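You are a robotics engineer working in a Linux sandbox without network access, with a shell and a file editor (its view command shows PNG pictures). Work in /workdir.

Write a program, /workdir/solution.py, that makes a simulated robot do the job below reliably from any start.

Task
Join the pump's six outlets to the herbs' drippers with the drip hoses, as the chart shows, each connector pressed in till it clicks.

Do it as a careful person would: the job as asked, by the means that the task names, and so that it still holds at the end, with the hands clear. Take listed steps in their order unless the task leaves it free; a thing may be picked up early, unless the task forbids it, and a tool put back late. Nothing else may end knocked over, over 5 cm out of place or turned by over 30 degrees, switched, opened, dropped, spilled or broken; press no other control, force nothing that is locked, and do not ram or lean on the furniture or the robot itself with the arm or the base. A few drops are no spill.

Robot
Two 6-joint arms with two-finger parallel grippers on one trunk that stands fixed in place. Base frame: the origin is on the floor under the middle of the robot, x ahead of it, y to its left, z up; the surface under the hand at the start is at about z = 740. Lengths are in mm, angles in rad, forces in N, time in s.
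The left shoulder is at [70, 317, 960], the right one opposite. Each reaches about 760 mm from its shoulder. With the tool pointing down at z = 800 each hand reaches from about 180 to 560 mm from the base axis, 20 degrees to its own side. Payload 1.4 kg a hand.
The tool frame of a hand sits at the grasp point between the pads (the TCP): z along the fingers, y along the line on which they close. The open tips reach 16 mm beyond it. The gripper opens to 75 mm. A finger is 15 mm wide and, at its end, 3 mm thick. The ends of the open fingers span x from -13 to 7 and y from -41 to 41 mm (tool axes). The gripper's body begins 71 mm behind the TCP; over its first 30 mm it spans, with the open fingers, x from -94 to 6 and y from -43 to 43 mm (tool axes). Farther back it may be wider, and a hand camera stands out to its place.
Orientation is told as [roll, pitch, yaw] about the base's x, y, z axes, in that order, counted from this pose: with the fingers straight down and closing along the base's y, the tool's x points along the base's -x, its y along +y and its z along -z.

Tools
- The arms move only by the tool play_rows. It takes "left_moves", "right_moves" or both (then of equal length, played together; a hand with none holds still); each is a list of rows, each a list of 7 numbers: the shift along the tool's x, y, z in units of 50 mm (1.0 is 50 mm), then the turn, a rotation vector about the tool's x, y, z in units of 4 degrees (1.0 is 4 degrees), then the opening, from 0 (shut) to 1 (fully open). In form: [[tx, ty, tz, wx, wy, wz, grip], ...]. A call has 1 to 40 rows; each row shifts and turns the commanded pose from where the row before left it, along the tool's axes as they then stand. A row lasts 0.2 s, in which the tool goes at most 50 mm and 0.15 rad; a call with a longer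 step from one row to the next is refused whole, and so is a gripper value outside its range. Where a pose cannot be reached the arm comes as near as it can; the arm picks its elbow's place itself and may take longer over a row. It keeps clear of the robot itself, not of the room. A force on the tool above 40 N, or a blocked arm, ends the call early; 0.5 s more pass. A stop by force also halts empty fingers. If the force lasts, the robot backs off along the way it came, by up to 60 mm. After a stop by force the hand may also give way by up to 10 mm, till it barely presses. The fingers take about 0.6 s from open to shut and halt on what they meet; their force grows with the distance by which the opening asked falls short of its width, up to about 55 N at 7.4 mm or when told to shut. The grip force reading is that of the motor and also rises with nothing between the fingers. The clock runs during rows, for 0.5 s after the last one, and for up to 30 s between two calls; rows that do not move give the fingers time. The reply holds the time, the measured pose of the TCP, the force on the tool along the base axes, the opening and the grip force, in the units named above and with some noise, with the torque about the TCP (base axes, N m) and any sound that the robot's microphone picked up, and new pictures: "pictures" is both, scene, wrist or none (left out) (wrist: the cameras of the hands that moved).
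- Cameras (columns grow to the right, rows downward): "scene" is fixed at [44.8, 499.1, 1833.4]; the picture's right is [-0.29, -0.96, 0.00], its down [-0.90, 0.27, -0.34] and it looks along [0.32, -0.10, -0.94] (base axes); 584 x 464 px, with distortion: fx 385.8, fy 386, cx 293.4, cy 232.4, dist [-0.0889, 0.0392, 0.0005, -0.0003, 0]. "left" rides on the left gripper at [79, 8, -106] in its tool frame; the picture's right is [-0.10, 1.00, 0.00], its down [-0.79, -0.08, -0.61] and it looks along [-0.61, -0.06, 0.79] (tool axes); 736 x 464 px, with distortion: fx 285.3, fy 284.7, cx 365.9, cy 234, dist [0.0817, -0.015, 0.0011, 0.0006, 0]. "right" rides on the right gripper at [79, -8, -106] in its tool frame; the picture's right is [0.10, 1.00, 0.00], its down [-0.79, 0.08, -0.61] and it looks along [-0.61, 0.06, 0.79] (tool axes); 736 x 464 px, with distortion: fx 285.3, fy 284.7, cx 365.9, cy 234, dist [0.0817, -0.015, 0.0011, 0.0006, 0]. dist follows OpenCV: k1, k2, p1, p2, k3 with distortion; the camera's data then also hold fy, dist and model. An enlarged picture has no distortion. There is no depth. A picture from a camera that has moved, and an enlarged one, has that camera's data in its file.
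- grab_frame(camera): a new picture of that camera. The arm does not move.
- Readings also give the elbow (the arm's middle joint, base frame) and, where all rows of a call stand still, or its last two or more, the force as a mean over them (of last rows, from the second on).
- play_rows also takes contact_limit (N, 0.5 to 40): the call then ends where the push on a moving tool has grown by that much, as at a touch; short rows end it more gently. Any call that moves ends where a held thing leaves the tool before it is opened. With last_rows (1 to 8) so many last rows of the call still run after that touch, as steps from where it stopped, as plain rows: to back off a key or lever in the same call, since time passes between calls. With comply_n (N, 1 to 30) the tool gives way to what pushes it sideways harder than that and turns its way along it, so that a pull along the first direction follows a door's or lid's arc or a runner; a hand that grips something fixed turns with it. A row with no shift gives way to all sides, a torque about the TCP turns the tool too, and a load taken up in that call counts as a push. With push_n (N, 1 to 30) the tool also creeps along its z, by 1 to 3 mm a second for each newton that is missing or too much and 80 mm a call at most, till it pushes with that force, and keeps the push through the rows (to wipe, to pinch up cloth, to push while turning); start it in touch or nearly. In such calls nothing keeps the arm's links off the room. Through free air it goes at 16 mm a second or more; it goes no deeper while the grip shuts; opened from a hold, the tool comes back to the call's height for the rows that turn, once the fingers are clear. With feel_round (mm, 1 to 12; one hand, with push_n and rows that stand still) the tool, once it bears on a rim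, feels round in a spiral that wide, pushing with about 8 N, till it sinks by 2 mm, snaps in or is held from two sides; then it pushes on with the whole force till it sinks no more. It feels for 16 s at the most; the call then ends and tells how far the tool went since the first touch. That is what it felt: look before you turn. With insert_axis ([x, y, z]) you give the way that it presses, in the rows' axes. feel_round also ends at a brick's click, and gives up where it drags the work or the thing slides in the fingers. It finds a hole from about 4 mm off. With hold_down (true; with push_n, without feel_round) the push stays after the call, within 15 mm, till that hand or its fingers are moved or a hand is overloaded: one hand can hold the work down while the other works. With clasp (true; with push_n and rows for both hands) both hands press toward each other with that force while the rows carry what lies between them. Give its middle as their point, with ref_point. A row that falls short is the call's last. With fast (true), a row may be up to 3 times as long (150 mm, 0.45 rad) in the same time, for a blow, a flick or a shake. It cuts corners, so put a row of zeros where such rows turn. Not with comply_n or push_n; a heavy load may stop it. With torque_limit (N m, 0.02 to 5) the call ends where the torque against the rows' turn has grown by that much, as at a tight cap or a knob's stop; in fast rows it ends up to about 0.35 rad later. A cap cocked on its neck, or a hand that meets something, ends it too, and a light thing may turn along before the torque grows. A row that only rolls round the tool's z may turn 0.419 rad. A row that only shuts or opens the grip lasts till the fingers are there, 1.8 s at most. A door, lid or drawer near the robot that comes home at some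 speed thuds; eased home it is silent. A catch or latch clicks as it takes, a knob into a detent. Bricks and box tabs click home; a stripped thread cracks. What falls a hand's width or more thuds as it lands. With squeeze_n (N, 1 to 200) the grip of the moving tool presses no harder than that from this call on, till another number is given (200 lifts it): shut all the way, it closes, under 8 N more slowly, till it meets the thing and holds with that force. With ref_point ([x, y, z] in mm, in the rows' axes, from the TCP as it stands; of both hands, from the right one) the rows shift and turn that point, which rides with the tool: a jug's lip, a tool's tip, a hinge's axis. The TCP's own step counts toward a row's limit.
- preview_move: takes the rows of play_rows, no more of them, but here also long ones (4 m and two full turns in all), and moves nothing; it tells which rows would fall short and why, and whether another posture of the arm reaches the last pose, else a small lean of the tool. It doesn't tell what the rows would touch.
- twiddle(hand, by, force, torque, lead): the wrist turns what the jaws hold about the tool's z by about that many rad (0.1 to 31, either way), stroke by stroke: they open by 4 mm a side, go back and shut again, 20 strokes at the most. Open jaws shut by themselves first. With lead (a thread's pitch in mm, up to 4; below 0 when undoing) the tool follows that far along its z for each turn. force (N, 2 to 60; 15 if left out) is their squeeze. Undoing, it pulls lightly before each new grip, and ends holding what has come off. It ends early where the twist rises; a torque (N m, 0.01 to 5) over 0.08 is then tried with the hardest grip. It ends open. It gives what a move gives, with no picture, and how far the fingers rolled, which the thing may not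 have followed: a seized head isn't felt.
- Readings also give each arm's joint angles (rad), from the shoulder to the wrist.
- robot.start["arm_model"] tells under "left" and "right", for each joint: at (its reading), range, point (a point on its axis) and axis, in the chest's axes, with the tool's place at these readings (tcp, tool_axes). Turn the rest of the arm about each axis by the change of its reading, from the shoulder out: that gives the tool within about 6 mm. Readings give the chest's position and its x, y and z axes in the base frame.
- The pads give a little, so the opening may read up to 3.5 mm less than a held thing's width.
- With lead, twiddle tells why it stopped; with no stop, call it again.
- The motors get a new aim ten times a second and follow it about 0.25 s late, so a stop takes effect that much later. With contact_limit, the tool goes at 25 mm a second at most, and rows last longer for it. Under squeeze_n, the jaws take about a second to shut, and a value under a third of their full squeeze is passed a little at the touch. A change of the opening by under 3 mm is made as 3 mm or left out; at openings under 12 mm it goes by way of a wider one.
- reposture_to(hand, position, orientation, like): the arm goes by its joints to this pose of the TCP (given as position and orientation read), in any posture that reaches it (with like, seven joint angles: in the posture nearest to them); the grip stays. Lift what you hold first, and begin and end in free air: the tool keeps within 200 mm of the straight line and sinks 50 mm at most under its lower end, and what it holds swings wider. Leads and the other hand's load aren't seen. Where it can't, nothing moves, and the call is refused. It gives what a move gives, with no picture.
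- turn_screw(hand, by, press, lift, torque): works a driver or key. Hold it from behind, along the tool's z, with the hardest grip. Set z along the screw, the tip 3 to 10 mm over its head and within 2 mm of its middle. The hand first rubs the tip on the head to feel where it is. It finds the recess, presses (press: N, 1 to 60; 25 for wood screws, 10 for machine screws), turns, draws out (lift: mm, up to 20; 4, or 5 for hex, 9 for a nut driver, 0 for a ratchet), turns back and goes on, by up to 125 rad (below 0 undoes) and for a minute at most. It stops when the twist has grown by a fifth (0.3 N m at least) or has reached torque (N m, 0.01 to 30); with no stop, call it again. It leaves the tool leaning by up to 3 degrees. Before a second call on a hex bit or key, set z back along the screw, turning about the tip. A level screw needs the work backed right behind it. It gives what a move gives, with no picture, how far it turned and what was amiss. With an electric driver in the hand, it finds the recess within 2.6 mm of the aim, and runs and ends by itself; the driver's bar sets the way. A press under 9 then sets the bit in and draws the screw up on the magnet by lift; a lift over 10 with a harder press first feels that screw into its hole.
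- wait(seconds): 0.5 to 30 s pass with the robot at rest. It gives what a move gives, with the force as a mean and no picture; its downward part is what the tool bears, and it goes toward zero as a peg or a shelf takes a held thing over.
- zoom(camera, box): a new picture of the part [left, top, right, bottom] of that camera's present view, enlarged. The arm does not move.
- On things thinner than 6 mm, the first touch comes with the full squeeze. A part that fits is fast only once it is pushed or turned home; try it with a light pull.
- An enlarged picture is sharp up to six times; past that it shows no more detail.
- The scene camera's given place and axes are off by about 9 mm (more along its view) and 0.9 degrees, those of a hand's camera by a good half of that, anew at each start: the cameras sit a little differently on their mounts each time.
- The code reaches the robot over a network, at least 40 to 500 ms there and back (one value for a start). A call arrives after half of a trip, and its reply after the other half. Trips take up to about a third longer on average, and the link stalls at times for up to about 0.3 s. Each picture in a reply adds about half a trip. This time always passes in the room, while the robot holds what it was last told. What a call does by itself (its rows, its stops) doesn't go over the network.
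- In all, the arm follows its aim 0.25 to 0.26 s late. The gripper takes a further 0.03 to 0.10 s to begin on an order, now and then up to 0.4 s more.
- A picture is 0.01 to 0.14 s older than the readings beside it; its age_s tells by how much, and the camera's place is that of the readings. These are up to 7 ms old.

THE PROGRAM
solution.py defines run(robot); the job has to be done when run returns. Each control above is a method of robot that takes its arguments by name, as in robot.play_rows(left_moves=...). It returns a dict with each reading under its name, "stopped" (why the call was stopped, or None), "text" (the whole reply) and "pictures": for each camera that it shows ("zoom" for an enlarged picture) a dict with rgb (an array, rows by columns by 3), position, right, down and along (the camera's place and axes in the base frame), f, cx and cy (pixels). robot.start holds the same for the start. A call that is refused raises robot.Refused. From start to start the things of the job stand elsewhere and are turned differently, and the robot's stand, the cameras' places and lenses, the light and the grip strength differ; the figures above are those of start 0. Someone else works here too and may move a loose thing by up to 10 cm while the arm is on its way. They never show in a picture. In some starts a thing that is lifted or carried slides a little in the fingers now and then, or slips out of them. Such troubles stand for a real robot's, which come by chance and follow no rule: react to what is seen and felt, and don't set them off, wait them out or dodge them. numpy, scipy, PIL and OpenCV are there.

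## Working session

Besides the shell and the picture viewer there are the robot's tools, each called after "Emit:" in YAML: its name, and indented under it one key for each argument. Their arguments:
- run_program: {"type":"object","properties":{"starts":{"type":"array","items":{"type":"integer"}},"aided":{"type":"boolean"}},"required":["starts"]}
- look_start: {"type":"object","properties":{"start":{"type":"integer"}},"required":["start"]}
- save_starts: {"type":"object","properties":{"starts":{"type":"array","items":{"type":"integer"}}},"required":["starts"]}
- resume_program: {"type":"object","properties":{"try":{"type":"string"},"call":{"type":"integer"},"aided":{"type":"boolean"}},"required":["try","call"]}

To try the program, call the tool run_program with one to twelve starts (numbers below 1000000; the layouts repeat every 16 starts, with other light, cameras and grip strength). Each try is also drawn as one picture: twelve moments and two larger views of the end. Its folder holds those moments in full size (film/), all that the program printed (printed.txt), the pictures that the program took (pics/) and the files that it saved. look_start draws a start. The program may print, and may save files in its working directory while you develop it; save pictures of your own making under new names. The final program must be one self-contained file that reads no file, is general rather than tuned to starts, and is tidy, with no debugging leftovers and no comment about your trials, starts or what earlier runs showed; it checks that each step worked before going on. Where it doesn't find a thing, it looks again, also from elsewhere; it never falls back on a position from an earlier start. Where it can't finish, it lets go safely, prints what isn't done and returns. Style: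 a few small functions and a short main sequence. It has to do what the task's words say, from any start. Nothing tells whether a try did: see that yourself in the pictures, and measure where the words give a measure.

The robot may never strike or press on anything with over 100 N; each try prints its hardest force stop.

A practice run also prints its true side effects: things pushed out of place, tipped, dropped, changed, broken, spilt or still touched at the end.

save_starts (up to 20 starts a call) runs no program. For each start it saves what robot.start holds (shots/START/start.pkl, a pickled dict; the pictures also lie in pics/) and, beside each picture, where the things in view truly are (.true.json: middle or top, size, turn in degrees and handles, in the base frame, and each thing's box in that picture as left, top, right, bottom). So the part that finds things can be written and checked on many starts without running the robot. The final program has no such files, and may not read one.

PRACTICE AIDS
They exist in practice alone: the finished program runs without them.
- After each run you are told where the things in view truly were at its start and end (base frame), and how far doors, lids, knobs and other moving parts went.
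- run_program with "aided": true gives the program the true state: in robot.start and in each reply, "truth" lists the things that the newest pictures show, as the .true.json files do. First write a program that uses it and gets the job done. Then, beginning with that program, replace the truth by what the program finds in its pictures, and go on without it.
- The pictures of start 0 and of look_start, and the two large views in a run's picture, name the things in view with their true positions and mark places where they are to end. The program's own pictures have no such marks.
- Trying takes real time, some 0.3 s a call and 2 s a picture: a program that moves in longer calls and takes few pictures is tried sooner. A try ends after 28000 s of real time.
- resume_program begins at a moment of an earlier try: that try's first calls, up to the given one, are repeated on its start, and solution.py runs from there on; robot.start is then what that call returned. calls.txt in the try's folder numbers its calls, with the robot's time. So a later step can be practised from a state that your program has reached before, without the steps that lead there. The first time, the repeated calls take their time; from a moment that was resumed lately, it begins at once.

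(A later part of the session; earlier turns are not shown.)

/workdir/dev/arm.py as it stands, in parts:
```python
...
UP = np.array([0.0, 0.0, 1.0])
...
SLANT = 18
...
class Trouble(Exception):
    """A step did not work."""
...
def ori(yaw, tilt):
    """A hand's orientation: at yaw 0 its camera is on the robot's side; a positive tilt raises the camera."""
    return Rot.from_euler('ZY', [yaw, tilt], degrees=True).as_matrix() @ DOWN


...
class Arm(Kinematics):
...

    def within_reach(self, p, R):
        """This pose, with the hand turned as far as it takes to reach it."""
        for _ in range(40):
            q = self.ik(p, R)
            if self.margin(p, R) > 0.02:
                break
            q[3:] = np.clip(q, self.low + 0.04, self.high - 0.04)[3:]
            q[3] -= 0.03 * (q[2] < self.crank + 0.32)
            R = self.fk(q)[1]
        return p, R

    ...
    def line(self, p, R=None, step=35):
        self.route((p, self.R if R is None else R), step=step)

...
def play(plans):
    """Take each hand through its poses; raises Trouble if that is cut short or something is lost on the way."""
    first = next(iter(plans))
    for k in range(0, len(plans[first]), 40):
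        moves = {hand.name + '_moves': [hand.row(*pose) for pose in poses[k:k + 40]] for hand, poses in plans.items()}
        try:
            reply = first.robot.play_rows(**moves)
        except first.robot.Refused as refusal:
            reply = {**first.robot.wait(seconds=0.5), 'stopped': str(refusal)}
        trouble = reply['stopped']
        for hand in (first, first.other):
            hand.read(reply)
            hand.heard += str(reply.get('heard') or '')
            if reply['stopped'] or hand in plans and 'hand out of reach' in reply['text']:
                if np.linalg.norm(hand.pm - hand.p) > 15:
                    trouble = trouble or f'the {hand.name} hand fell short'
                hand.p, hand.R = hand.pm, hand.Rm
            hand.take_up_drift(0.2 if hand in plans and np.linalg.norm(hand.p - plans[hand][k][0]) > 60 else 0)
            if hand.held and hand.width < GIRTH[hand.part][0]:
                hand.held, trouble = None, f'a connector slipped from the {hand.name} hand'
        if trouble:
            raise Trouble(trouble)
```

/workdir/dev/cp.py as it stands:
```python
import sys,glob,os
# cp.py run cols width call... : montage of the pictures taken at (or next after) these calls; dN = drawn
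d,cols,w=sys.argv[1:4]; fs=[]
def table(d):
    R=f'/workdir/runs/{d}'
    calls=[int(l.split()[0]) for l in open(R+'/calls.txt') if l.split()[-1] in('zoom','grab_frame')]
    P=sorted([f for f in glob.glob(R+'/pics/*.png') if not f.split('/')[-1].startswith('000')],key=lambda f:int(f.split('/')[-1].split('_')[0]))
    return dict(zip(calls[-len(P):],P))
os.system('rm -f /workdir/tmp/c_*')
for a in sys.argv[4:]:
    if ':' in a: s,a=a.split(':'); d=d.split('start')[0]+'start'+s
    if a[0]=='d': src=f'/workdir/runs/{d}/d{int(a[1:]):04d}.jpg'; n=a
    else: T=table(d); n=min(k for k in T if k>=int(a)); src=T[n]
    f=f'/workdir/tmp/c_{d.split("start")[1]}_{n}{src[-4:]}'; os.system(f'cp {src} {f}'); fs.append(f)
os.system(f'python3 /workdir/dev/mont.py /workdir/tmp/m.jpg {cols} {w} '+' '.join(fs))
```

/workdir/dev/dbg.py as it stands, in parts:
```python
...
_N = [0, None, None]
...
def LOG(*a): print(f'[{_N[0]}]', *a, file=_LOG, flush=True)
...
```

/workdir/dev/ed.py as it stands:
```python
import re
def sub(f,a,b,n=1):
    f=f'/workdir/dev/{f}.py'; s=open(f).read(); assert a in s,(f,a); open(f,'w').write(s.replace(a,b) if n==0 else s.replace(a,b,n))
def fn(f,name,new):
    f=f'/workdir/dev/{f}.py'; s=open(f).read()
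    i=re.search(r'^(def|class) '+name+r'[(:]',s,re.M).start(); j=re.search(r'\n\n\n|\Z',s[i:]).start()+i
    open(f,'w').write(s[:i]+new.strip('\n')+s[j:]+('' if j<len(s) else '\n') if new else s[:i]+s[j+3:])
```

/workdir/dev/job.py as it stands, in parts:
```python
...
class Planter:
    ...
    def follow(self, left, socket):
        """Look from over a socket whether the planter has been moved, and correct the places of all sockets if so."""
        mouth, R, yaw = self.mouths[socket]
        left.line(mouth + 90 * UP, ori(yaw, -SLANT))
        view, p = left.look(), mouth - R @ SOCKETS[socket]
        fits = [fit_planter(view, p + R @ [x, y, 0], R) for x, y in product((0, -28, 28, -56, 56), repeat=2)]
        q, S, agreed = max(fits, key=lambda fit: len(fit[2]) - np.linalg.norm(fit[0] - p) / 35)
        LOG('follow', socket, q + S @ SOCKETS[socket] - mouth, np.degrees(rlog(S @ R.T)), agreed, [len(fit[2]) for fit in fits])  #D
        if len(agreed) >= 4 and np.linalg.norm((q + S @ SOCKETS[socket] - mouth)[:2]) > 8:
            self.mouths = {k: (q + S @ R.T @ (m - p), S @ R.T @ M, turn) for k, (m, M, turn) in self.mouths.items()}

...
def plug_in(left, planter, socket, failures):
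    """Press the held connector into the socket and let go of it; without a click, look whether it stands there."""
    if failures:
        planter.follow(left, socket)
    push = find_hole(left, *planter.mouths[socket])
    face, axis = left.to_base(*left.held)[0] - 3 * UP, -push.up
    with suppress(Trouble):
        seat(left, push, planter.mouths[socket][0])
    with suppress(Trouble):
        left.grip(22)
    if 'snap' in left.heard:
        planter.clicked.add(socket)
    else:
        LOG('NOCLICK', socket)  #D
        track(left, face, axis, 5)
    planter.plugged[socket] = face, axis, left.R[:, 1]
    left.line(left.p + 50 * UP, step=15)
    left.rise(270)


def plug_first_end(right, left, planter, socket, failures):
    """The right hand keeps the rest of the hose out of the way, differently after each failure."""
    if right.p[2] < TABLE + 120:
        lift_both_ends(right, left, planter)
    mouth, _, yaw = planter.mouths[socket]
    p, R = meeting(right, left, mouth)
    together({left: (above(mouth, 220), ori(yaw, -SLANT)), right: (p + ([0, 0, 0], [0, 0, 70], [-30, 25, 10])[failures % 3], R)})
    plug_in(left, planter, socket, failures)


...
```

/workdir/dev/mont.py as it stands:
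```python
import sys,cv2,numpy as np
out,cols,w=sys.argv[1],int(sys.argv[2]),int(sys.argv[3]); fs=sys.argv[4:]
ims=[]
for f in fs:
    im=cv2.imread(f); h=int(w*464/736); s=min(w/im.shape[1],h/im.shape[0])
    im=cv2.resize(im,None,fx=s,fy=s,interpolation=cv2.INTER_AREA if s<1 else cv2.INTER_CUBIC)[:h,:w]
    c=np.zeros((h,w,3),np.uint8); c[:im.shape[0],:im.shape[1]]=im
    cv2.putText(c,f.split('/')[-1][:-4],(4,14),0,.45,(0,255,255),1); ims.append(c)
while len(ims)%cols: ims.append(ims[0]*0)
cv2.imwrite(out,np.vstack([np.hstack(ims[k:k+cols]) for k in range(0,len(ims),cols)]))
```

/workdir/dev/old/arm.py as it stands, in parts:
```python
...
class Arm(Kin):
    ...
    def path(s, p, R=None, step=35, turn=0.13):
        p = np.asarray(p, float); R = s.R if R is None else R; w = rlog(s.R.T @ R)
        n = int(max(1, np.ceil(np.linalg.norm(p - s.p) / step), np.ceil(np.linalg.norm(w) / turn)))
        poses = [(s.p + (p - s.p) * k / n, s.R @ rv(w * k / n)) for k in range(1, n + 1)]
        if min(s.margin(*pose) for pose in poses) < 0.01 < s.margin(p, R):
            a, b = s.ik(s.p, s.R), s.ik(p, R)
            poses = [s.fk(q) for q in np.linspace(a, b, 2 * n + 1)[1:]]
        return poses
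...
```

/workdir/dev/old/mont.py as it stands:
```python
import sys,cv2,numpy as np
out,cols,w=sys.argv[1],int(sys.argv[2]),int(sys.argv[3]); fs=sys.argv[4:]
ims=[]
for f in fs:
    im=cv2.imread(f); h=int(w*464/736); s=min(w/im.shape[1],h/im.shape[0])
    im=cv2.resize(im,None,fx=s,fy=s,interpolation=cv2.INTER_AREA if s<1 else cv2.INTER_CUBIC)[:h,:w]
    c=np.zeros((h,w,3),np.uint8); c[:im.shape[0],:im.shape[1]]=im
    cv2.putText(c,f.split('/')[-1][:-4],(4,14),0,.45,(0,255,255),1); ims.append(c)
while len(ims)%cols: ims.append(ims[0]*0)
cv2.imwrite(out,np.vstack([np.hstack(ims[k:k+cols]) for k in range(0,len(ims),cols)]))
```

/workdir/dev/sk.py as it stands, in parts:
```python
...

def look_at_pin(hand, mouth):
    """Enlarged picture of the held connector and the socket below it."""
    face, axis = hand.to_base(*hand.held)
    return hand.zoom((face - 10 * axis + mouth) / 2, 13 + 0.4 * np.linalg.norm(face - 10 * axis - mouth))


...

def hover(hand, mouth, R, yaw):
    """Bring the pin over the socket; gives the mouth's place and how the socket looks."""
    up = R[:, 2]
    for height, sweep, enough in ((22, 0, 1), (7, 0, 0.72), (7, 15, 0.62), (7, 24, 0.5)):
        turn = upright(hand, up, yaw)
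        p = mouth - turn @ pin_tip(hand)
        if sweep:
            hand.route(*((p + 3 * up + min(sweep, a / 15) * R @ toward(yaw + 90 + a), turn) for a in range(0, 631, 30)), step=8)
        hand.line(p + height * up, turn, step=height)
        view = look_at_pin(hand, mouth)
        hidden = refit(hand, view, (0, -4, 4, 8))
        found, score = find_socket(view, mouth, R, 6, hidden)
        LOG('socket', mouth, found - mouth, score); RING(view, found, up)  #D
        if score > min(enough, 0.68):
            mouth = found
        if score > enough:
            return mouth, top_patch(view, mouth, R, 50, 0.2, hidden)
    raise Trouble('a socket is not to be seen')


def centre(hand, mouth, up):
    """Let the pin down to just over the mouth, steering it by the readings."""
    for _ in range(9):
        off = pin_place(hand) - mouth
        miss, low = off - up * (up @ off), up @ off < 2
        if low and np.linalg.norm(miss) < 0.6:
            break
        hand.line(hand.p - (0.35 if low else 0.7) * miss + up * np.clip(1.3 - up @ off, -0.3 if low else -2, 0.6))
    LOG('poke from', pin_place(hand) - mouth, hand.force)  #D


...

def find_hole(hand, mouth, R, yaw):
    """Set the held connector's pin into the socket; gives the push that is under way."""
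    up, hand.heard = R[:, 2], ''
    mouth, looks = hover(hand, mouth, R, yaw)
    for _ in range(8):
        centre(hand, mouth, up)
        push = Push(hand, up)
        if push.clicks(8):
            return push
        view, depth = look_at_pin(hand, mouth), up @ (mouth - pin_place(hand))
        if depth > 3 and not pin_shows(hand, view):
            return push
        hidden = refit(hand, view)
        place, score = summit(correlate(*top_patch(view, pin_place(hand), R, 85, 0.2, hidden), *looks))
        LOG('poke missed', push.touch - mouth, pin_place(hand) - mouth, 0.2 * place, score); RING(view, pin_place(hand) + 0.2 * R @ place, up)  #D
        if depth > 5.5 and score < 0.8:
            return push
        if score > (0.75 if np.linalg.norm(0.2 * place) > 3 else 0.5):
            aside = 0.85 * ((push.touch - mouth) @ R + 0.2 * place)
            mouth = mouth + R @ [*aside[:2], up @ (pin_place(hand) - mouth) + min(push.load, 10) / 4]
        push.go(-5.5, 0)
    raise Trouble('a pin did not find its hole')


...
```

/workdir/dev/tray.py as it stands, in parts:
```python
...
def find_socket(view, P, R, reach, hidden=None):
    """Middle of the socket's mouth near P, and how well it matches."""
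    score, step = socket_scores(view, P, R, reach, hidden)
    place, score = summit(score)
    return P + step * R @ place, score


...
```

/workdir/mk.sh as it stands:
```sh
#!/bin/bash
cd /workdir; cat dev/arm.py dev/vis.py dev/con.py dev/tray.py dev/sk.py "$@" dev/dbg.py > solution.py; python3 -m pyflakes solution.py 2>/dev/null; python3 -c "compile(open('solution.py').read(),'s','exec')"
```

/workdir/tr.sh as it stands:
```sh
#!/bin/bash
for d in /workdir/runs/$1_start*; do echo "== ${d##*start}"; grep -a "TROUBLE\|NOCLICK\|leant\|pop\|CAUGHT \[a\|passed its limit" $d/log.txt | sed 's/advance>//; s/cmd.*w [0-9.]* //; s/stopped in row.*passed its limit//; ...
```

View /workdir/tmp/m.jpg

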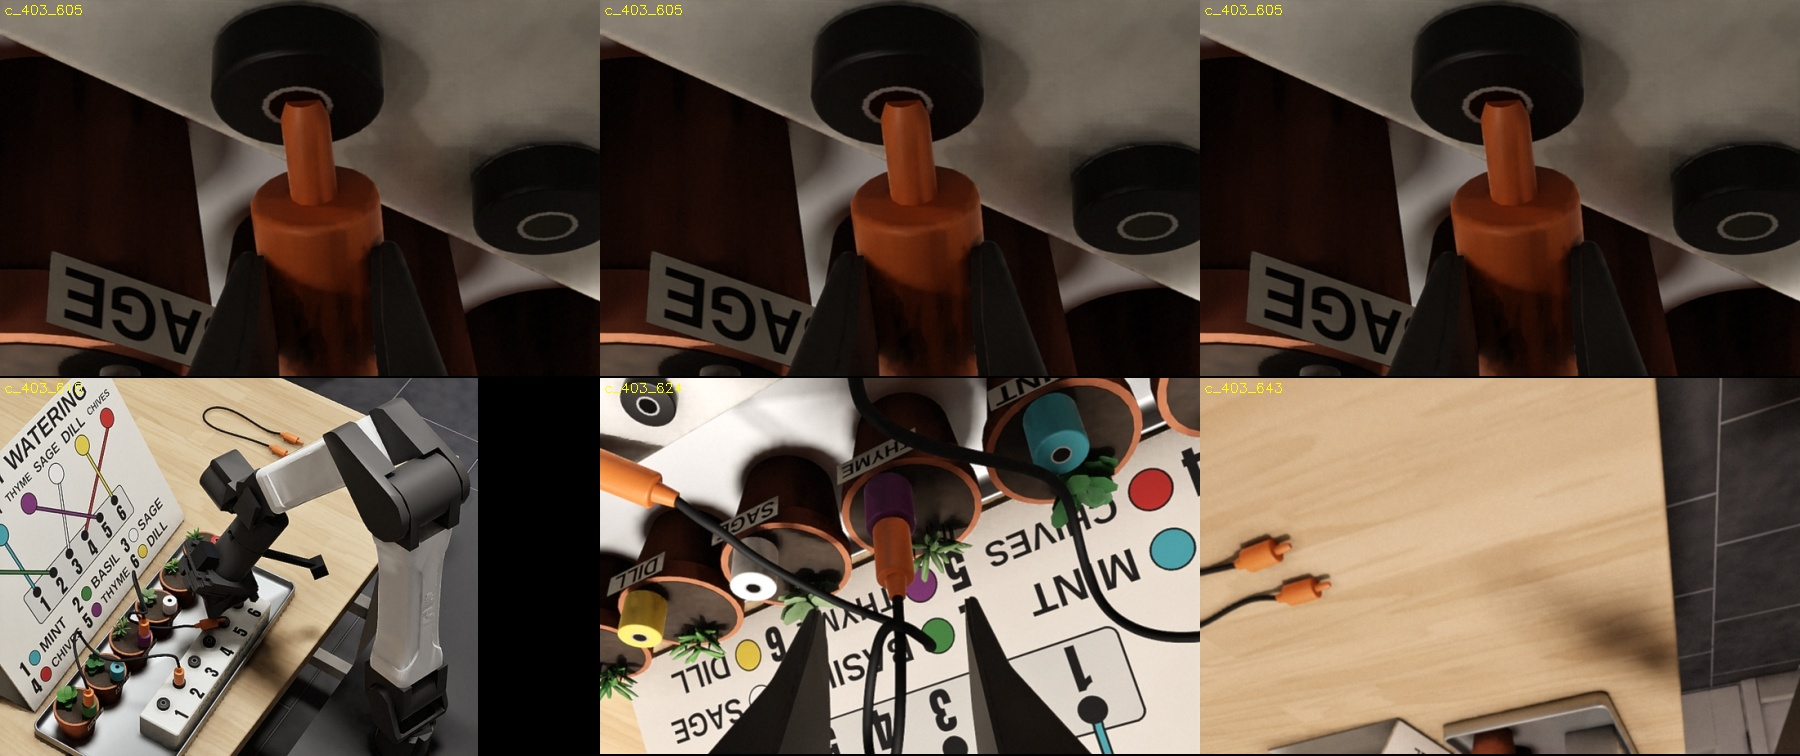

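```bash
cd /workdir; cat > tmp/p60.py <<'E'
import sys; sys.path.insert(0,'/workdir/dev')
from ed import *
sub('arm','''    def within_reach(self, p, R):''','''    def lags(self):
        """Whether the hand is well away from its commanded place."""
        return np.linalg.norm(self.pm - self.p) > 15

    def within_reach(self, p, R):''')
sub('arm','''                if np.linalg.norm(hand.pm - hand.p) > 15:''','''                if hand.lags():''')
sub('sk','''def look_at_pin(hand, mouth):''','''def steer(hand, p, R=None, step=35):
    """Move the held connector; raises Trouble if its hose holds the hand back."""
    hand.line(p, R, step)
    if hand.lags():
        raise Trouble('a hose is taut')


def look_at_pin(hand, mouth):''')
sub('sk','def hover(hand, mouth, R, yaw):','def hover(hand, mouth, R, yaw, reach):')
sub('sk','        hand.line(p + height * up, turn, step=height)','        steer(hand, p + height * up, turn, step=height)')
sub('sk','find_socket(view, mouth, R, 6, hidden)','find_socket(view, mouth, R, reach, hidden)')
sub('sk','        hand.line(hand.p - (0.35 if low else 0.7) * miss','        steer(hand, hand.p - (0.35 if low else 0.7) * miss')
sub('sk','def find_hole(hand, mouth, R, yaw):','def find_hole(hand, mouth, R, yaw, reach):')
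sub('sk','hover(hand, mouth, R, yaw)\n    for _','hover(hand, mouth, R, yaw, reach)\n    for _')
sub('job','push = find_hole(left, *planter.mouths[socket])','push = find_hole(left, *planter.mouths[socket], reach=11 if failures % 2 else 6)')
sub('job','        left.line(mouth + 90 * UP, ori(yaw, -SLANT))','        steer(left, mouth + 90 * UP, ori(yaw, -SLANT))')
sub('job','- mouth)[:2]) > 8:','- mouth)[:2]) > 4:')
sub('job','([0, 0, 0], [0, 0, 70], [-30, 25, 10])','([0, 0, 0], [-30, 25, 10], [0, 0, 70])')
E
python3 tmp/p60.py
cat > tmp/e.py <<'E'


class _Done(BaseException): pass
_advance = advance
def advance(*a):
    if _N[0] > 1550: LOG('GIVEUP'); raise _Done
    _advance(*a)
_run0 = run
def run(robot):
    try: _run0(robot)
    except _Done: print('cut short')
E
./mk.sh dev/job.py tmp/e.py; cat dev/t14.py; cat > dev/t56.py <<'E'
import sys; sys.path.insert(0,'/workdir/dev')
E
```

```text
import os; os.environ['PARTS']='arm vis con tray sk job dbg'
exec(open('/workdir/dev/off.py').read())
import pickle
def setup(s,run='027'):
    st=pickle.load(open(f'/workdir/shots/{s%16}/start.pkl','rb'))
    class Rb: start=st
    hs=[]
    for n in('left','right'):
        a=Arm.__new__(Arm); _init(a,Rb,n); hs.append(a)
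    d=pickle.load(open(f'/workdir/runs/{run}_start{s}/state.pkl','rb'))
    pl=Planter.__new__(Planter); pl.__dict__=d['planter']
    for h in hs: h.offset,h.tint=d[h.name]
    return hs[0],hs[1],pl
if __name__=='__main__':
    L,R,pl=setup(9)
    print(L.L,L.w,L.r0,L.base,L.lo,L.hi,L.crank)
    for p in ([407.6,129.5,856.5],[418.6,151.9,864]):
        p=np.array(p);Ro=ori(64,35); W=p+Ro@L.w
        print(pl.room(p,Ro),(W-pl.origin)@pl.flat,np.degrees(L.ik(p,Ro)))
```

Emit:
run_program:
  starts: [498,499,514,515,530,531,546,547,501,504,508,509]
  aided: true

```text
start 498: the program ran to its end; ended at 1864 s after 1111 calls; force stops 0; side effects: none; picture: runs/055_start498/film.png
truly, at the start (base frame, mm): drip hose middle [377.0, -65.0, 742.0]; hose connector middle [282.0, -78.0, 747.0], turned 83.0 degrees; hose connector middle [285.0, -38.0, 747.0], turned -92.0 degrees; drip hose middle [299.0, 645.0, 742.0]; hose connector middle [316.0, 739.0, 747.0], turned -25.0 degrees; hose connector middle [353.0, 724.0, 747.0], turned 160.0 degrees; drip hose middle [430.0, 663.0, 742.0]; hose connector middle [410.0, 757.0, 747.0], turned -2.0 degrees; hose connector middle [450.0, 757.0, 747.0], turned -177.0 degrees; drip hose middle [505.0, 684.0, 742.0]; hose connector middle [482.0, 777.0, 747.0], turned 0.0 degrees; hose connector middle [523.0, 778.0, 747.0], turned -176.0 degrees; drip hose middle [470.0, 63.0, 744.0]; hose connector middle [377.0, 46.0, 747.0], turned -70.0 degrees; hose connector middle [376.0, 86.0, 747.0], turned 94.0 degrees; drip hose middle [454.0, -164.0, 742.0]
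truly, at the end (base frame, mm): drip hose middle [371.0, 423.0, 835.0]; hose connector middle [297.0, 384.0, 807.0], turned 162.0 degrees; hose connector middle [369.0, 489.0, 833.0], turned -42.0 degrees; drip hose middle [326.0, 228.0, 888.0]; hose connector middle [297.0, 304.0, 807.0], turned 26.0 degrees; hose connector middle [369.0, 159.0, 833.0], turned -24.0 degrees; drip hose middle [365.0, 187.0, 843.0]; hose connector middle [298.0, 224.0, 807.0], turned 93.0 degrees; hose connector middle [369.0, 225.0, 833.0], turned -26.0 degrees; drip hose middle [352.0, 277.0, 863.0]; hose connector middle [297.0, 344.0, 807.0], turned 62.0 degrees; hose connector middle [369.0, 291.0, 833.0], turned -29.0 degrees; drip hose middle [371.0, 410.0, 838.0]; hose connector middle [369.0, 423.0, 833.0], turned 171.0 degrees; hose connector middle [297.0, 424.0, 807.0], turned -151.0 degrees; drip hose middle [373.0, 286.0, 856.0]

start 499: the program ran to its end; ended at 2230 s after 1197 calls; force stops 0; side effects: none; picture: runs/055_start499/film.png
truly, at the start (base frame, mm): drip hose middle [426.0, -112.0, 742.0]; hose connector middle [342.0, -157.0, 747.0], turned 104.0 degrees; hose connector middle [331.0, -118.0, 747.0], turned -72.0 degrees; drip hose middle [427.0, 619.0, 744.0]; hose connector middle [386.0, 705.0, 747.0], turned 11.0 degrees; hose connector middle [424.0, 715.0, 747.0], turned 15.0 degrees; drip hose middle [482.0, 613.0, 742.0]; hose connector middle [460.0, 706.0, 747.0], turned -2.0 degrees; hose connector middle [500.0, 706.0, 747.0], turned -177.0 degrees; drip hose middle [556.0, 624.0, 742.0]; hose connector middle [534.0, 716.0, 747.0], turned -1.0 degrees; hose connector middle [574.0, 717.0, 747.0], turned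 -176.0 degrees; drip hose middle [547.0, 64.0, 745.0]; hose connector middle [475.0, 3.0, 747.0], turned -60.0 degrees; hose connector middle [454.0, 37.0, 747.0], turned 123.0 degrees; drip hose middle [590.0, -178.0, 742.0]
truly, at the end (base frame, mm): drip hose middle [431.0, 390.0, 855.0]; hose connector middle [417.0, 453.0, 833.0], turned -26.0 degrees; hose connector middle [353.0, 344.0, 807.0], turned -8.0 degrees; drip hose middle [438.0, 162.0, 845.0]; hose connector middle [362.0, 184.0, 807.0], turned 114.0 degrees; hose connector middle [434.0, 190.0, 833.0], turned -30.0 degrees; drip hose middle [394.0, 256.0, 851.0]; hose connector middle [430.0, 256.0, 833.0], turned -21.0 degrees; hose connector middle [354.0, 305.0, 807.0], turned -106.0 degrees; drip hose middle [399.0, 200.0, 888.0]; hose connector middle [438.0, 124.0, 833.0], turned -19.0 degrees; hose connector middle [356.0, 264.0, 807.0], turned -117.0 degrees; drip hose middle [400.0, 377.0, 869.0]; hose connector middle [422.0, 387.0, 833.0], turned -24.0 degrees; hose connector middle [350.0, 384.0, 807.0], turned -6.0 degrees; drip hose middle [437.0, 258.0, 861.0]

start 514: the program ran to its end; ended at 2808 s after 1558 calls; force stops 0; side effects: none; picture: runs/055_start514/film.png
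truly, at the start (base frame, mm): drip hose middle [377.0, -65.0, 742.0]; hose connector middle [282.0, -78.0, 747.0], turned 83.0 degrees; hose connector middle [285.0, -38.0, 747.0], turned -92.0 degrees; drip hose middle [299.0, 645.0, 742.0]; hose connector middle [316.0, 739.0, 747.0], turned -25.0 degrees; hose connector middle [354.0, 724.0, 747.0], turned 160.0 degrees; drip hose middle [430.0, 663.0, 742.0]; hose connector middle [410.0, 756.0, 747.0], turned -2.0 degrees; hose connector middle [450.0, 756.0, 747.0], turned -178.0 degrees; drip hose middle [506.0, 684.0, 742.0]; hose connector middle [483.0, 777.0, 747.0], turned 0.0 degrees; hose connector middle [523.0, 778.0, 747.0], turned -176.0 degrees; drip hose middle [470.0, 62.0, 744.0]; hose connector middle [377.0, 46.0, 747.0], turned -70.0 degrees; hose connector middle [376.0, 85.0, 747.0], turned 94.0 degrees; drip hose middle [454.0, -164.0, 742.0]
truly, at the end (base frame, mm): drip hose middle [373.0, 428.0, 838.0]; hose connector middle [297.0, 384.0, 807.0], turned 147.0 degrees; hose connector middle [369.0, 489.0, 833.0], turned -11.0 degrees; drip hose middle [299.0, 645.0, 742.0]; hose connector middle [316.0, 739.0, 747.0], turned -25.0 degrees; hose connector middle [354.0, 724.0, 747.0], turned 160.0 degrees; drip hose middle [430.0, 663.0, 742.0]; hose connector middle [410.0, 756.0, 747.0], turned -2.0 degrees; hose connector middle [450.0, 756.0, 747.0], turned -178.0 degrees; drip hose middle [506.0, 684.0, 742.0]; hose connector middle [483.0, 777.0, 747.0], turned 0.0 degrees; hose connector middle [523.0, 778.0, 747.0], turned -176.0 degrees; drip hose middle [372.0, -90.0, 749.0]; hose connector middle [393.0, -112.0, 751.0], turned 33.0 degrees; hose connector middle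 [347.0, -105.0, 752.0], turned -145.0 degrees; drip hose middle [374.0, 300.0, 839.0]
A step has failed: a hose takes too many steps.
cut short

start 515: the program ran to its end; ended at 1974 s after 1110 calls; force stops 0; side effects: none; picture: runs/055_start515/film.png
truly, at the start (base frame, mm): drip hose middle [426.0, -112.0, 742.0]; hose connector middle [342.0, -157.0, 747.0], turned 104.0 degrees; hose connector middle [331.0, -118.0, 747.0], turned -72.0 degrees; drip hose middle [427.0, 619.0, 744.0]; hose connector middle [386.0, 705.0, 747.0], turned 11.0 degrees; hose connector middle [424.0, 715.0, 747.0], turned 15.0 degrees; drip hose middle [482.0, 613.0, 742.0]; hose connector middle [460.0, 706.0, 747.0], turned -2.0 degrees; hose connector middle [500.0, 706.0, 747.0], turned -177.0 degrees; drip hose middle [556.0, 624.0, 742.0]; hose connector middle [534.0, 716.0, 747.0], turned -1.0 degrees; hose connector middle [574.0, 717.0, 747.0], turned -176.0 degrees; drip hose middle [547.0, 64.0, 745.0]; hose connector middle [475.0, 3.0, 747.0], turned -60.0 degrees; hose connector middle [454.0, 37.0, 747.0], turned 123.0 degrees; drip hose middle [590.0, -178.0, 742.0]
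truly, at the end (base frame, mm): drip hose middle [431.0, 390.0, 856.0]; hose connector middle [417.0, 453.0, 833.0], turned -21.0 degrees; hose connector middle [352.0, 344.0, 807.0], turned -9.0 degrees; drip hose middle [445.0, 167.0, 849.0]; hose connector middle [434.0, 190.0, 833.0], turned -29.0 degrees; hose connector middle [363.0, 184.0, 808.0], turned -66.0 degrees; drip hose middle [394.0, 253.0, 863.0]; hose connector middle [430.0, 256.0, 833.0], turned -21.0 degrees; hose connector middle [354.0, 305.0, 807.0], turned -101.0 degrees; drip hose middle [396.0, 197.0, 889.0]; hose connector middle [438.0, 124.0, 833.0], turned -23.0 degrees; hose connector middle [356.0, 264.0, 807.0], turned -117.0 degrees; drip hose middle [390.0, 375.0, 866.0]; hose connector middle [422.0, 388.0, 833.0], turned -11.0 degrees; hose connector middle [349.0, 384.0, 807.0], turned -10.0 degrees; drip hose middle [437.0, 257.0, 859.0]

start 530: the program ran to its end; ended at 1828 s after 1200 calls; force stops 0; side effects: none; picture: runs/055_start530/film.png
truly, at the start (base frame, mm): drip hose middle [377.0, -65.0, 742.0]; hose connector middle [282.0, -78.0, 747.0], turned 83.0 degrees; hose connector middle [285.0, -38.0, 747.0], turned -92.0 degrees; drip hose middle [299.0, 645.0, 742.0]; hose connector middle [316.0, 739.0, 747.0], turned -25.0 degrees; hose connector middle [353.0, 724.0, 747.0], turned 160.0 degrees; drip hose middle [430.0, 663.0, 742.0]; hose connector middle [410.0, 757.0, 747.0], turned -2.0 degrees; hose connector middle [450.0, 757.0, 747.0], turned -177.0 degrees; drip hose middle [505.0, 684.0, 742.0]; hose connector middle [482.0, 777.0, 747.0], turned 0.0 degrees; hose connector middle [523.0, 778.0, 747.0], turned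 -176.0 degrees; drip hose middle [470.0, 63.0, 744.0]; hose connector middle [377.0, 46.0, 747.0], turned -70.0 degrees; hose connector middle [376.0, 86.0, 747.0], turned 94.0 degrees; drip hose middle [454.0, -164.0, 742.0]
truly, at the end (base frame, mm): drip hose middle [370.0, 423.0, 835.0]; hose connector middle [297.0, 384.0, 807.0], turned 163.0 degrees; hose connector middle [369.0, 489.0, 833.0], turned -42.0 degrees; drip hose middle [316.0, 211.0, 875.0]; hose connector middle [297.0, 304.0, 807.0], turned 27.0 degrees; hose connector middle [369.0, 159.0, 833.0], turned -23.0 degrees; drip hose middle [374.0, 195.0, 845.0]; hose connector middle [298.0, 224.0, 807.0], turned 74.0 degrees; hose connector middle [369.0, 225.0, 833.0], turned -29.0 degrees; drip hose middle [335.0, 282.0, 870.0]; hose connector middle [369.0, 291.0, 833.0], turned -14.0 degrees; hose connector middle [298.0, 345.0, 807.0], turned -91.0 degrees; drip hose middle [372.0, 408.0, 838.0]; hose connector middle [369.0, 423.0, 833.0], turned 176.0 degrees; hose connector middle [297.0, 424.0, 807.0], turned -151.0 degrees; drip hose middle [369.0, 289.0, 830.0]

start 531: the program ran to its end; ended at 2587 s after 1573 calls; force stops 0; side effects: none; picture: runs/055_start531/film.png
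truly, at the start (base frame, mm): drip hose middle [426.0, -112.0, 742.0]; hose connector middle [342.0, -157.0, 747.0], turned 104.0 degrees; hose connector middle [331.0, -118.0, 747.0], turned -72.0 degrees; drip hose middle [427.0, 619.0, 744.0]; hose connector middle [385.0, 705.0, 747.0], turned 11.0 degrees; hose connector middle [424.0, 715.0, 747.0], turned 15.0 degrees; drip hose middle [482.0, 613.0, 742.0]; hose connector middle [460.0, 707.0, 747.0], turned -2.0 degrees; hose connector middle [500.0, 707.0, 747.0], turned -177.0 degrees; drip hose middle [556.0, 624.0, 742.0]; hose connector middle [534.0, 717.0, 747.0], turned -1.0 degrees; hose connector middle [574.0, 718.0, 747.0], turned -176.0 degrees; drip hose middle [547.0, 64.0, 745.0]; hose connector middle [475.0, 3.0, 747.0], turned -60.0 degrees; hose connector middle [454.0, 38.0, 747.0], turned 123.0 degrees; drip hose middle [590.0, -178.0, 742.0]
truly, at the end (base frame, mm): drip hose middle [431.0, 391.0, 854.0]; hose connector middle [417.0, 454.0, 833.0], turned -15.0 degrees; hose connector middle [352.0, 344.0, 807.0], turned -7.0 degrees; drip hose middle [427.0, 619.0, 744.0]; hose connector middle [424.0, 715.0, 747.0], turned 15.0 degrees; drip hose middle [482.0, 613.0, 742.0]; hose connector middle [460.0, 707.0, 747.0], turned -2.0 degrees; hose connector middle [500.0, 707.0, 747.0], turned -177.0 degrees; drip hose middle [556.0, 624.0, 742.0]; hose connector middle [534.0, 717.0, 747.0], turned -1.0 degrees; hose connector middle [574.0, 718.0, 747.0], turned -176.0 degrees; drip hose middle [443.0, -179.0, 754.0]; hose connector middle [422.0, -217.0, 747.0], turned -10.0 degrees; hose connector middle [456.0, -175.0, 752.0], turned -58.0 degrees; drip hose middle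 [430.0, 263.0, 840.0]; hose connector middle [359.0, 225.0, 807.0], turned 171.0 degrees
A step has failed: a connector is not where it was.
cut short

start 546: the program ran to its end; ended at 1830 s after 1190 calls; force stops 0; side effects: none; picture: runs/055_start546/film.png
truly, at the start (base frame, mm): drip hose middle [377.0, -65.0, 742.0]; hose connector middle [282.0, -78.0, 747.0], turned 83.0 degrees; hose connector middle [285.0, -38.0, 747.0], turned -92.0 degrees; drip hose middle [299.0, 645.0, 742.0]; hose connector middle [316.0, 739.0, 747.0], turned -25.0 degrees; hose connector middle [354.0, 724.0, 747.0], turned 160.0 degrees; drip hose middle [430.0, 663.0, 742.0]; hose connector middle [410.0, 756.0, 747.0], turned -2.0 degrees; hose connector middle [450.0, 756.0, 747.0], turned -178.0 degrees; drip hose middle [506.0, 684.0, 742.0]; hose connector middle [483.0, 777.0, 747.0], turned 0.0 degrees; hose connector middle [523.0, 778.0, 747.0], turned -176.0 degrees; drip hose middle [470.0, 62.0, 744.0]; hose connector middle [377.0, 46.0, 747.0], turned -70.0 degrees; hose connector middle [376.0, 85.0, 747.0], turned 94.0 degrees; drip hose middle [454.0, -164.0, 742.0]
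truly, at the end (base frame, mm): drip hose middle [371.0, 423.0, 835.0]; hose connector middle [298.0, 384.0, 807.0], turned 162.0 degrees; hose connector middle [369.0, 489.0, 833.0], turned -42.0 degrees; drip hose middle [337.0, 279.0, 852.0]; hose connector middle [369.0, 291.0, 833.0], turned -30.0 degrees; hose connector middle [298.0, 343.0, 807.0], turned 85.0 degrees; drip hose middle [377.0, 199.0, 844.0]; hose connector middle [369.0, 225.0, 833.0], turned -15.0 degrees; hose connector middle [298.0, 224.0, 807.0], turned -57.0 degrees; drip hose middle [320.0, 222.0, 884.0]; hose connector middle [297.0, 304.0, 807.0], turned 33.0 degrees; hose connector middle [369.0, 159.0, 833.0], turned -14.0 degrees; drip hose middle [371.0, 410.0, 838.0]; hose connector middle [369.0, 423.0, 833.0], turned 170.0 degrees; hose connector middle [297.0, 424.0, 807.0], turned -146.0 degrees; drip hose middle [376.0, 290.0, 857.0]

start 547: the program ran to its end; ended at 1777 s after 1166 calls; force stops 0; side effects: none; picture: runs/055_start547/film.png
truly, at the start (base frame, mm): drip hose middle [426.0, -112.0, 742.0]; hose connector middle [342.0, -157.0, 747.0], turned 104.0 degrees; hose connector middle [331.0, -118.0, 747.0], turned -72.0 degrees; drip hose middle [427.0, 619.0, 744.0]; hose connector middle [386.0, 705.0, 747.0], turned 11.0 degrees; hose connector middle [424.0, 715.0, 747.0], turned 15.0 degrees; drip hose middle [482.0, 613.0, 742.0]; hose connector middle [460.0, 706.0, 747.0], turned -2.0 degrees; hose connector middle [500.0, 706.0, 747.0], turned -177.0 degrees; drip hose middle [556.0, 624.0, 742.0]; hose connector middle [534.0, 716.0, 747.0], turned -1.0 degrees; hose connector middle [574.0, 717.0, 747.0],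 turned -176.0 degrees; drip hose middle [547.0, 64.0, 745.0]; hose connector middle [475.0, 3.0, 747.0], turned -60.0 degrees; hose connector middle [454.0, 37.0, 747.0], turned 123.0 degrees; drip hose middle [590.0, -178.0, 742.0]
truly, at the end (base frame, mm): drip hose middle [431.0, 393.0, 852.0]; hose connector middle [417.0, 453.0, 833.0], turned -24.0 degrees; hose connector middle [353.0, 344.0, 807.0], turned -8.0 degrees; drip hose middle [423.0, 171.0, 836.0]; hose connector middle [362.0, 185.0, 807.0], turned 139.0 degrees; hose connector middle [434.0, 190.0, 833.0], turned -29.0 degrees; drip hose middle [397.0, 254.0, 864.0]; hose connector middle [430.0, 256.0, 833.0], turned -19.0 degrees; hose connector middle [354.0, 305.0, 807.0], turned -90.0 degrees; drip hose middle [398.0, 198.0, 889.0]; hose connector middle [438.0, 124.0, 833.0], turned -19.0 degrees; hose connector middle [357.0, 264.0, 807.0], turned -105.0 degrees; drip hose middle [409.0, 265.0, 854.0]; hose connector middle [426.0, 322.0, 833.0], turned -22.0 degrees; hose connector middle [359.0, 224.0, 807.0], turned -101.0 degrees; drip hose middle [435.0, 375.0, 849.0]

start 501: the program ran to its end; ended at 1549 s after 1013 calls; force stops 0; side effects: none; picture: runs/055_start501/film.png
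truly, at the start (base frame, mm): drip hose middle [370.0, -88.0, 743.0]; hose connector middle [276.0, -105.0, 747.0], turned 9.0 degrees; hose connector middle [277.0, -65.0, 747.0], turned -91.0 degrees; drip hose middle [312.0, 659.0, 742.0]; hose connector middle [311.0, 755.0, 747.0], turned -14.0 degrees; hose connector middle [350.0, 747.0, 747.0], turned 171.0 degrees; drip hose middle [406.0, 676.0, 742.0]; hose connector middle [394.0, 771.0, 747.0], turned -7.0 degrees; hose connector middle [434.0, 768.0, 747.0], turned 178.0 degrees; drip hose middle [514.0, 663.0, 742.0]; hose connector middle [486.0, 754.0, 747.0], turned 3.0 degrees; hose connector middle [526.0, 758.0, 747.0], turned -173.0 degrees; drip hose middle [501.0, 30.0, 742.0]; hose connector middle [415.0, -12.0, 747.0], turned 102.0 degrees; hose connector middle [405.0, 27.0, 747.0], turned -73.0 degrees; drip hose middle [481.0, -115.0, 743.0]
truly, at the end (base frame, mm): drip hose middle [396.0, 295.0, 829.0]; hose connector middle [323.0, 267.0, 807.0], turned 147.0 degrees; hose connector middle [395.0, 361.0, 833.0], turned -20.0 degrees; drip hose middle [396.0, 192.0, 849.0]; hose connector middle [324.0, 228.0, 807.0], turned 55.0 degrees; hose connector middle [396.0, 229.0, 833.0], turned -30.0 degrees; drip hose middle [378.0, 279.0, 864.0]; hose connector middle [324.0, 348.0, 808.0], turned 30.0 degrees; hose connector middle [395.0, 296.0, 833.0], turned -15.0 degrees; drip hose middle [354.0, 233.0, 888.0]; hose connector middle [323.0, 308.0, 807.0], turned 31.0 degrees; hose connector middle [397.0, 164.0, 834.0], turned -28.0 degrees; drip hose middle [400.0, 422.0, 863.0]; hose connector middle [395.0, 493.0, 833.0], turned -38.0 degrees; hose connector middle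 [324.0, 388.0, 807.0], turned -12.0 degrees; drip hose middle [382.0, 404.0, 880.0]

start 504: the program ran to its end; ended at 1345 s after 1034 calls; force stops 1, the hardest at 44 N; side effects: none; picture: runs/055_start504/film.png
truly, at the start (base frame, mm): drip hose middle [355.0, -112.0, 742.0]; hose connector middle [263.0, -88.0, 747.0], turned 62.0 degrees; hose connector middle [281.0, -52.0, 747.0], turned -115.0 degrees; drip hose middle [295.0, 661.0, 742.0]; hose connector middle [315.0, 755.0, 747.0], turned -27.0 degrees; hose connector middle [352.0, 738.0, 747.0], turned 158.0 degrees; drip hose middle [419.0, 673.0, 742.0]; hose connector middle [403.0, 768.0, 747.0], turned -5.0 degrees; hose connector middle [443.0, 766.0, 747.0], turned -180.0 degrees; drip hose middle [510.0, 678.0, 742.0]; hose connector middle [482.0, 770.0, 747.0], turned 2.0 degrees; hose connector middle [522.0, 773.0, 747.0], turned -173.0 degrees; drip hose middle [500.0, 23.0, 742.0]; hose connector middle [414.0, -19.0, 747.0], turned 101.0 degrees; hose connector middle [405.0, 20.0, 747.0], turned -74.0 degrees; drip hose middle [431.0, -120.0, 744.0]
truly, at the end (base frame, mm): drip hose middle [371.0, 407.0, 863.0]; hose connector middle [391.0, 447.0, 833.0], turned -25.0 degrees; hose connector middle [320.0, 455.0, 808.0], turned -83.0 degrees; drip hose middle [330.0, 232.0, 865.0]; hose connector middle [308.0, 336.0, 807.0], turned 33.0 degrees; hose connector middle [367.0, 185.0, 833.0], turned -11.0 degrees; drip hose middle [374.0, 220.0, 844.0]; hose connector middle [301.0, 256.0, 807.0], turned 70.0 degrees; hose connector middle [373.0, 250.0, 834.0], turned -11.0 degrees; drip hose middle [354.0, 303.0, 850.0]; hose connector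 middle [312.0, 375.0, 807.0], turned 42.0 degrees; hose connector middle [379.0, 316.0, 833.0], turned -12.0 degrees; drip hose middle [399.0, 451.0, 840.0]; hose connector middle [316.0, 415.0, 807.0], turned 114.0 degrees; hose connector middle [397.0, 513.0, 833.0], turned -18.0 degrees; drip hose middle [379.0, 315.0, 830.0]

start 508: the program ran to its end; ended at 1672 s after 1265 calls; force stops 0; side effects: none; picture: runs/055_start508/film.png
truly, at the start (base frame, mm): drip hose middle [502.0, -115.0, 742.0]; hose connector middle [408.0, -135.0, 747.0], turned 88.0 degrees; hose connector middle [408.0, -95.0, 747.0], turned -88.0 degrees; drip hose middle [388.0, 601.0, 742.0]; hose connector middle [377.0, 696.0, 747.0], turned -8.0 degrees; hose connector middle [417.0, 692.0, 747.0], turned 177.0 degrees; drip hose middle [467.0, 625.0, 742.0]; hose connector middle [458.0, 720.0, 747.0], turned -9.0 degrees; hose connector middle [498.0, 715.0, 747.0], turned 176.0 degrees; drip hose middle [548.0, 613.0, 742.0]; hose connector middle [528.0, 706.0, 747.0], turned -2.0 degrees; hose connector middle [568.0, 706.0, 747.0], turned -178.0 degrees; drip hose middle [545.0, 17.0, 742.0]; hose connector middle [452.0, -6.0, 747.0], turned 90.0 degrees; hose connector middle [451.0, 34.0, 747.0], turned -86.0 degrees; drip hose middle [502.0, -183.0, 742.0]
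truly, at the end (base frame, mm): drip hose middle [417.0, 252.0, 831.0]; hose connector middle [346.0, 224.0, 807.0], turned 167.0 degrees; hose connector middle [417.0, 319.0, 834.0], turned -17.0 degrees; drip hose middle [414.0, 150.0, 841.0]; hose connector middle [347.0, 184.0, 807.0], turned 102.0 degrees; hose connector middle [419.0, 187.0, 834.0], turned -17.0 degrees; drip hose middle [403.0, 239.0, 865.0]; hose connector middle [345.0, 304.0, 807.0], turned 47.0 degrees; hose connector middle [418.0, 253.0, 833.0], turned -99.0 degrees; drip hose middle [364.0, 181.0, 874.0]; hose connector middle [345.0, 264.0, 807.0], turned 74.0 degrees; hose connector middle [420.0, 121.0, 833.0], turned -26.0 degrees; drip hose middle [424.0, 389.0, 849.0]; hose connector middle [414.0, 451.0, 833.0], turned -33.0 degrees; hose connector middle [344.0, 345.0, 807.0], turned -24.0 degrees; drip hose middle [428.0, 372.0, 853.0]

start 509: the program ran to its end; ended at 1479 s after 1024 calls; force stops 0; side effects: none; picture: runs/055_start509/film.png
truly, at the start (base frame, mm): drip hose middle [513.0, -68.0, 743.0]; hose connector middle [420.0, -91.0, 747.0], turned 38.0 degrees; hose connector middle [420.0, -51.0, 747.0], turned -40.0 degrees; drip hose middle [340.0, 670.0, 742.0]; hose connector middle [323.0, 764.0, 747.0], turned -4.0 degrees; hose connector middle [363.0, 763.0, 747.0], turned -179.0 degrees; drip hose middle [427.0, 659.0, 742.0]; hose connector middle [405.0, 752.0, 747.0], turned -1.0 degrees; hose connector middle [445.0, 753.0, 747.0], turned -176.0 degrees; drip hose middle [500.0, 678.0, 742.0]; hose connector middle [476.0, 771.0, 747.0], turned 0.0 degrees; hose connector middle [517.0, 772.0, 747.0], turned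 -176.0 degrees; drip hose middle [440.0, -11.0, 744.0]; hose connector middle [348.0, 17.0, 747.0], turned -119.0 degrees; hose connector middle [368.0, 52.0, 747.0], turned -114.0 degrees; drip hose middle [381.0, -103.0, 742.0]
truly, at the end (base frame, mm): drip hose middle [369.0, 443.0, 844.0]; hose connector middle [358.0, 507.0, 833.0], turned 151.0 degrees; hose connector middle [291.0, 399.0, 807.0], turned -80.0 degrees; drip hose middle [374.0, 213.0, 845.0]; hose connector middle [299.0, 239.0, 807.0], turned 99.0 degrees; hose connector middle [370.0, 244.0, 834.0], turned -14.0 degrees; drip hose middle [348.0, 292.0, 862.0]; hose connector middle [293.0, 359.0, 807.0], turned 50.0 degrees; hose connector middle [367.0, 310.0, 833.0], turned -18.0 degrees; drip hose middle [316.0, 235.0, 878.0]; hose connector middle [294.0, 319.0, 807.0], turned 52.0 degrees; hose connector middle [373.0, 178.0, 833.0], turned -12.0 degrees; drip hose middle [368.0, 309.0, 829.0]; hose connector middle [296.0, 279.0, 807.0], turned 153.0 degrees; hose connector middle [364.0, 375.0, 833.0], turned -31.0 degrees; drip hose middle [355.0, 403.0, 859.0]
```

```bash
cd /workdir; for s in 498 499 514 515 530 531 546 547 501 504 508 509; do echo "== $s"; grep -a "TROUBLE\|JOINED\|NOCLICK\|CAUGHT" runs/055_start$s/log.txt | sed 's/advance>//; s/array.*//; s/; the commanded pose[^>]*one / /' | cut -c1-120 | awk '{k=$2$3$4$5$6$7; if (k==p) {n++} else { if (n) print "   x"n+1; n=0; print } p=k} END{if(n)print "   x"n+1}' | grep -v "JOINED" | head -22; done
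```

```text
== 498
[44] CAUGHT [(
[131] CAUGHT [] [ 187.49 -247.14    0.  ]
== 499
[42] CAUGHT [(
[207] CAUGHT [] [ 225.88 -204.31    0.  ]
[521] TROUBLE the second end does not lie free advance>take_second_end
[536] TROUBLE a connector is not where it was advance>take_second_end>pick_if_clear>track
[895] TROUBLE a connector is not where it was advance>pass_first_end>hand_over>take_rear>track
== 514
[44] CAUGHT [(
[130] CAUGHT [] [ 198.45 -228.55    0.  ]
[511] TROUBLE the second end does not lie free advance>take_second_end
[547] TROUBLE a connector slipped from the right hand advance>plug_first_end>lift_both_ends>route>play
   x7
[821] TROUBLE a hose is taut advance>plug_first_end>plug_in>find_hole>hover>steer
   x2
[829] TROUBLE a hose is taut advance>plug_first_end>plug_in>follow>steer
[873] TROUBLE a connector slipped from the right hand advance>plug_first_end>lift_both_ends>route>play
   x8
[1173] TROUBLE the second end does not lie free advance>take_second_end
[1211] TROUBLE a connector slipped from the right hand advance>plug_first_end>lift_both_ends>route>play
[1234] TROUBLE a connector is not where it was advance>take_second_end>pick_if_clear>track
   x2
[1390] TROUBLE the second end does not lie free advance>take_second_end
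   x2
[1493] TROUBLE the second end does not lie free advance>take_second_end
   x3
== 515
[42] CAUGHT [(
[206] CAUGHT [] [ 229.1  -212.18    0.  ]
[512] TROUBLE the second end does not lie free advance>take_second_end
== 530
[42] CAUGHT [(
[132] CAUGHT [] [ 200.   -235.76    0.  ]
[537] TROUBLE the right hand fell short advance>take_second_end>line>route>play
[566] TROUBLE the right hand missed the pin of a connector advance>take_second_end>pick_if_clear>pick_pin>clasp
[1159] TROUBLE the right hand fell short advance>pass_second_end>hand_over>route>play
== 531
[42] CAUGHT [(
[199] CAUGHT [] [ 224.62 -215.68    0.  ]
[385] TROUBLE the second end does not lie free advance>take_second_end
[421] TROUBLE the left hand fell short advance>plug_first_end>lift_both_ends>route>play
   x3
[436] TROUBLE the right hand fell short recover>park>route>play
[452] TROUBLE a connector is not where it was advance>take_second_end>pick_if_clear>track
[475] TROUBLE the second end does not lie free advance>take_second_end
[513] TROUBLE the right hand missed the pin of a connector advance>fetch>take_first_end>pick_pin>clasp
[605] TROUBLE the second end does not lie free advance>take_second_end
   x3
[1205] TROUBLE the second end does not lie free advance>take_second_end
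   x3
[1312] TROUBLE a connector is not where it was advance>fetch>take_first_end>pick_pin>track
   x11
[1481] TROUBLE a connector is not where it was advance>fetch>lift_any>pick_waist>reach_down>track
   x3
== 546
[44] CAUGHT [(
[133] CAUGHT [] [ 199.43 -244.41    0.  ]
[770] TROUBLE the left hand missed the waist of a connector advance>fetch>lift_any>pick_waist>clasp
[896] TROUBLE the second end does not lie free advance>take_second_end
   x2
[1160] TROUBLE the right hand fell short advance>pass_second_end>hand_over>route>play
== 547
[42] CAUGHT [(
[191] CAUGHT [] [ 211.12 -216.63    0.  ]
[302] TROUBLE a connector is not where it was advance>pass_second_end>hand_over>take_rear>track
   x2
[410] TROUBLE the second end does not lie free advance>take_second_end
== 501
[44] CAUGHT [] [ 162.59 -175.04    0.  ]
[489] TROUBLE a connector is not where it was advance>fetch>lift_any>pick_waist>reach_down>track
== 504
[42] CAUGHT [] [ 193.03 -263.14    0.  ]
[986] TROUBLE the right hand fell short advance>pass_second_end>hand_over>route>play
== 508
[42] CAUGHT [] [ 192.35 -207.57    0.  ]
[794] TROUBLE the right hand missed the pin of a connector advance>take_second_end>pick_if_clear>pick_pin>clasp
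[928] NOCLICK 9
[930] TROUBLE a connector is not where it was advance>plug_first_end>plug_in>track
== 509
[44] CAUGHT [] [ 216.47 -201.64    0.  ]
```

```bash
cd /workdir; python3 dev/cp.py 055_start514 4 480 44 129 512 548 580 822 1174 1494 531:42 198 386 422 476 606 1206 1313
```

```text
(no output)
```

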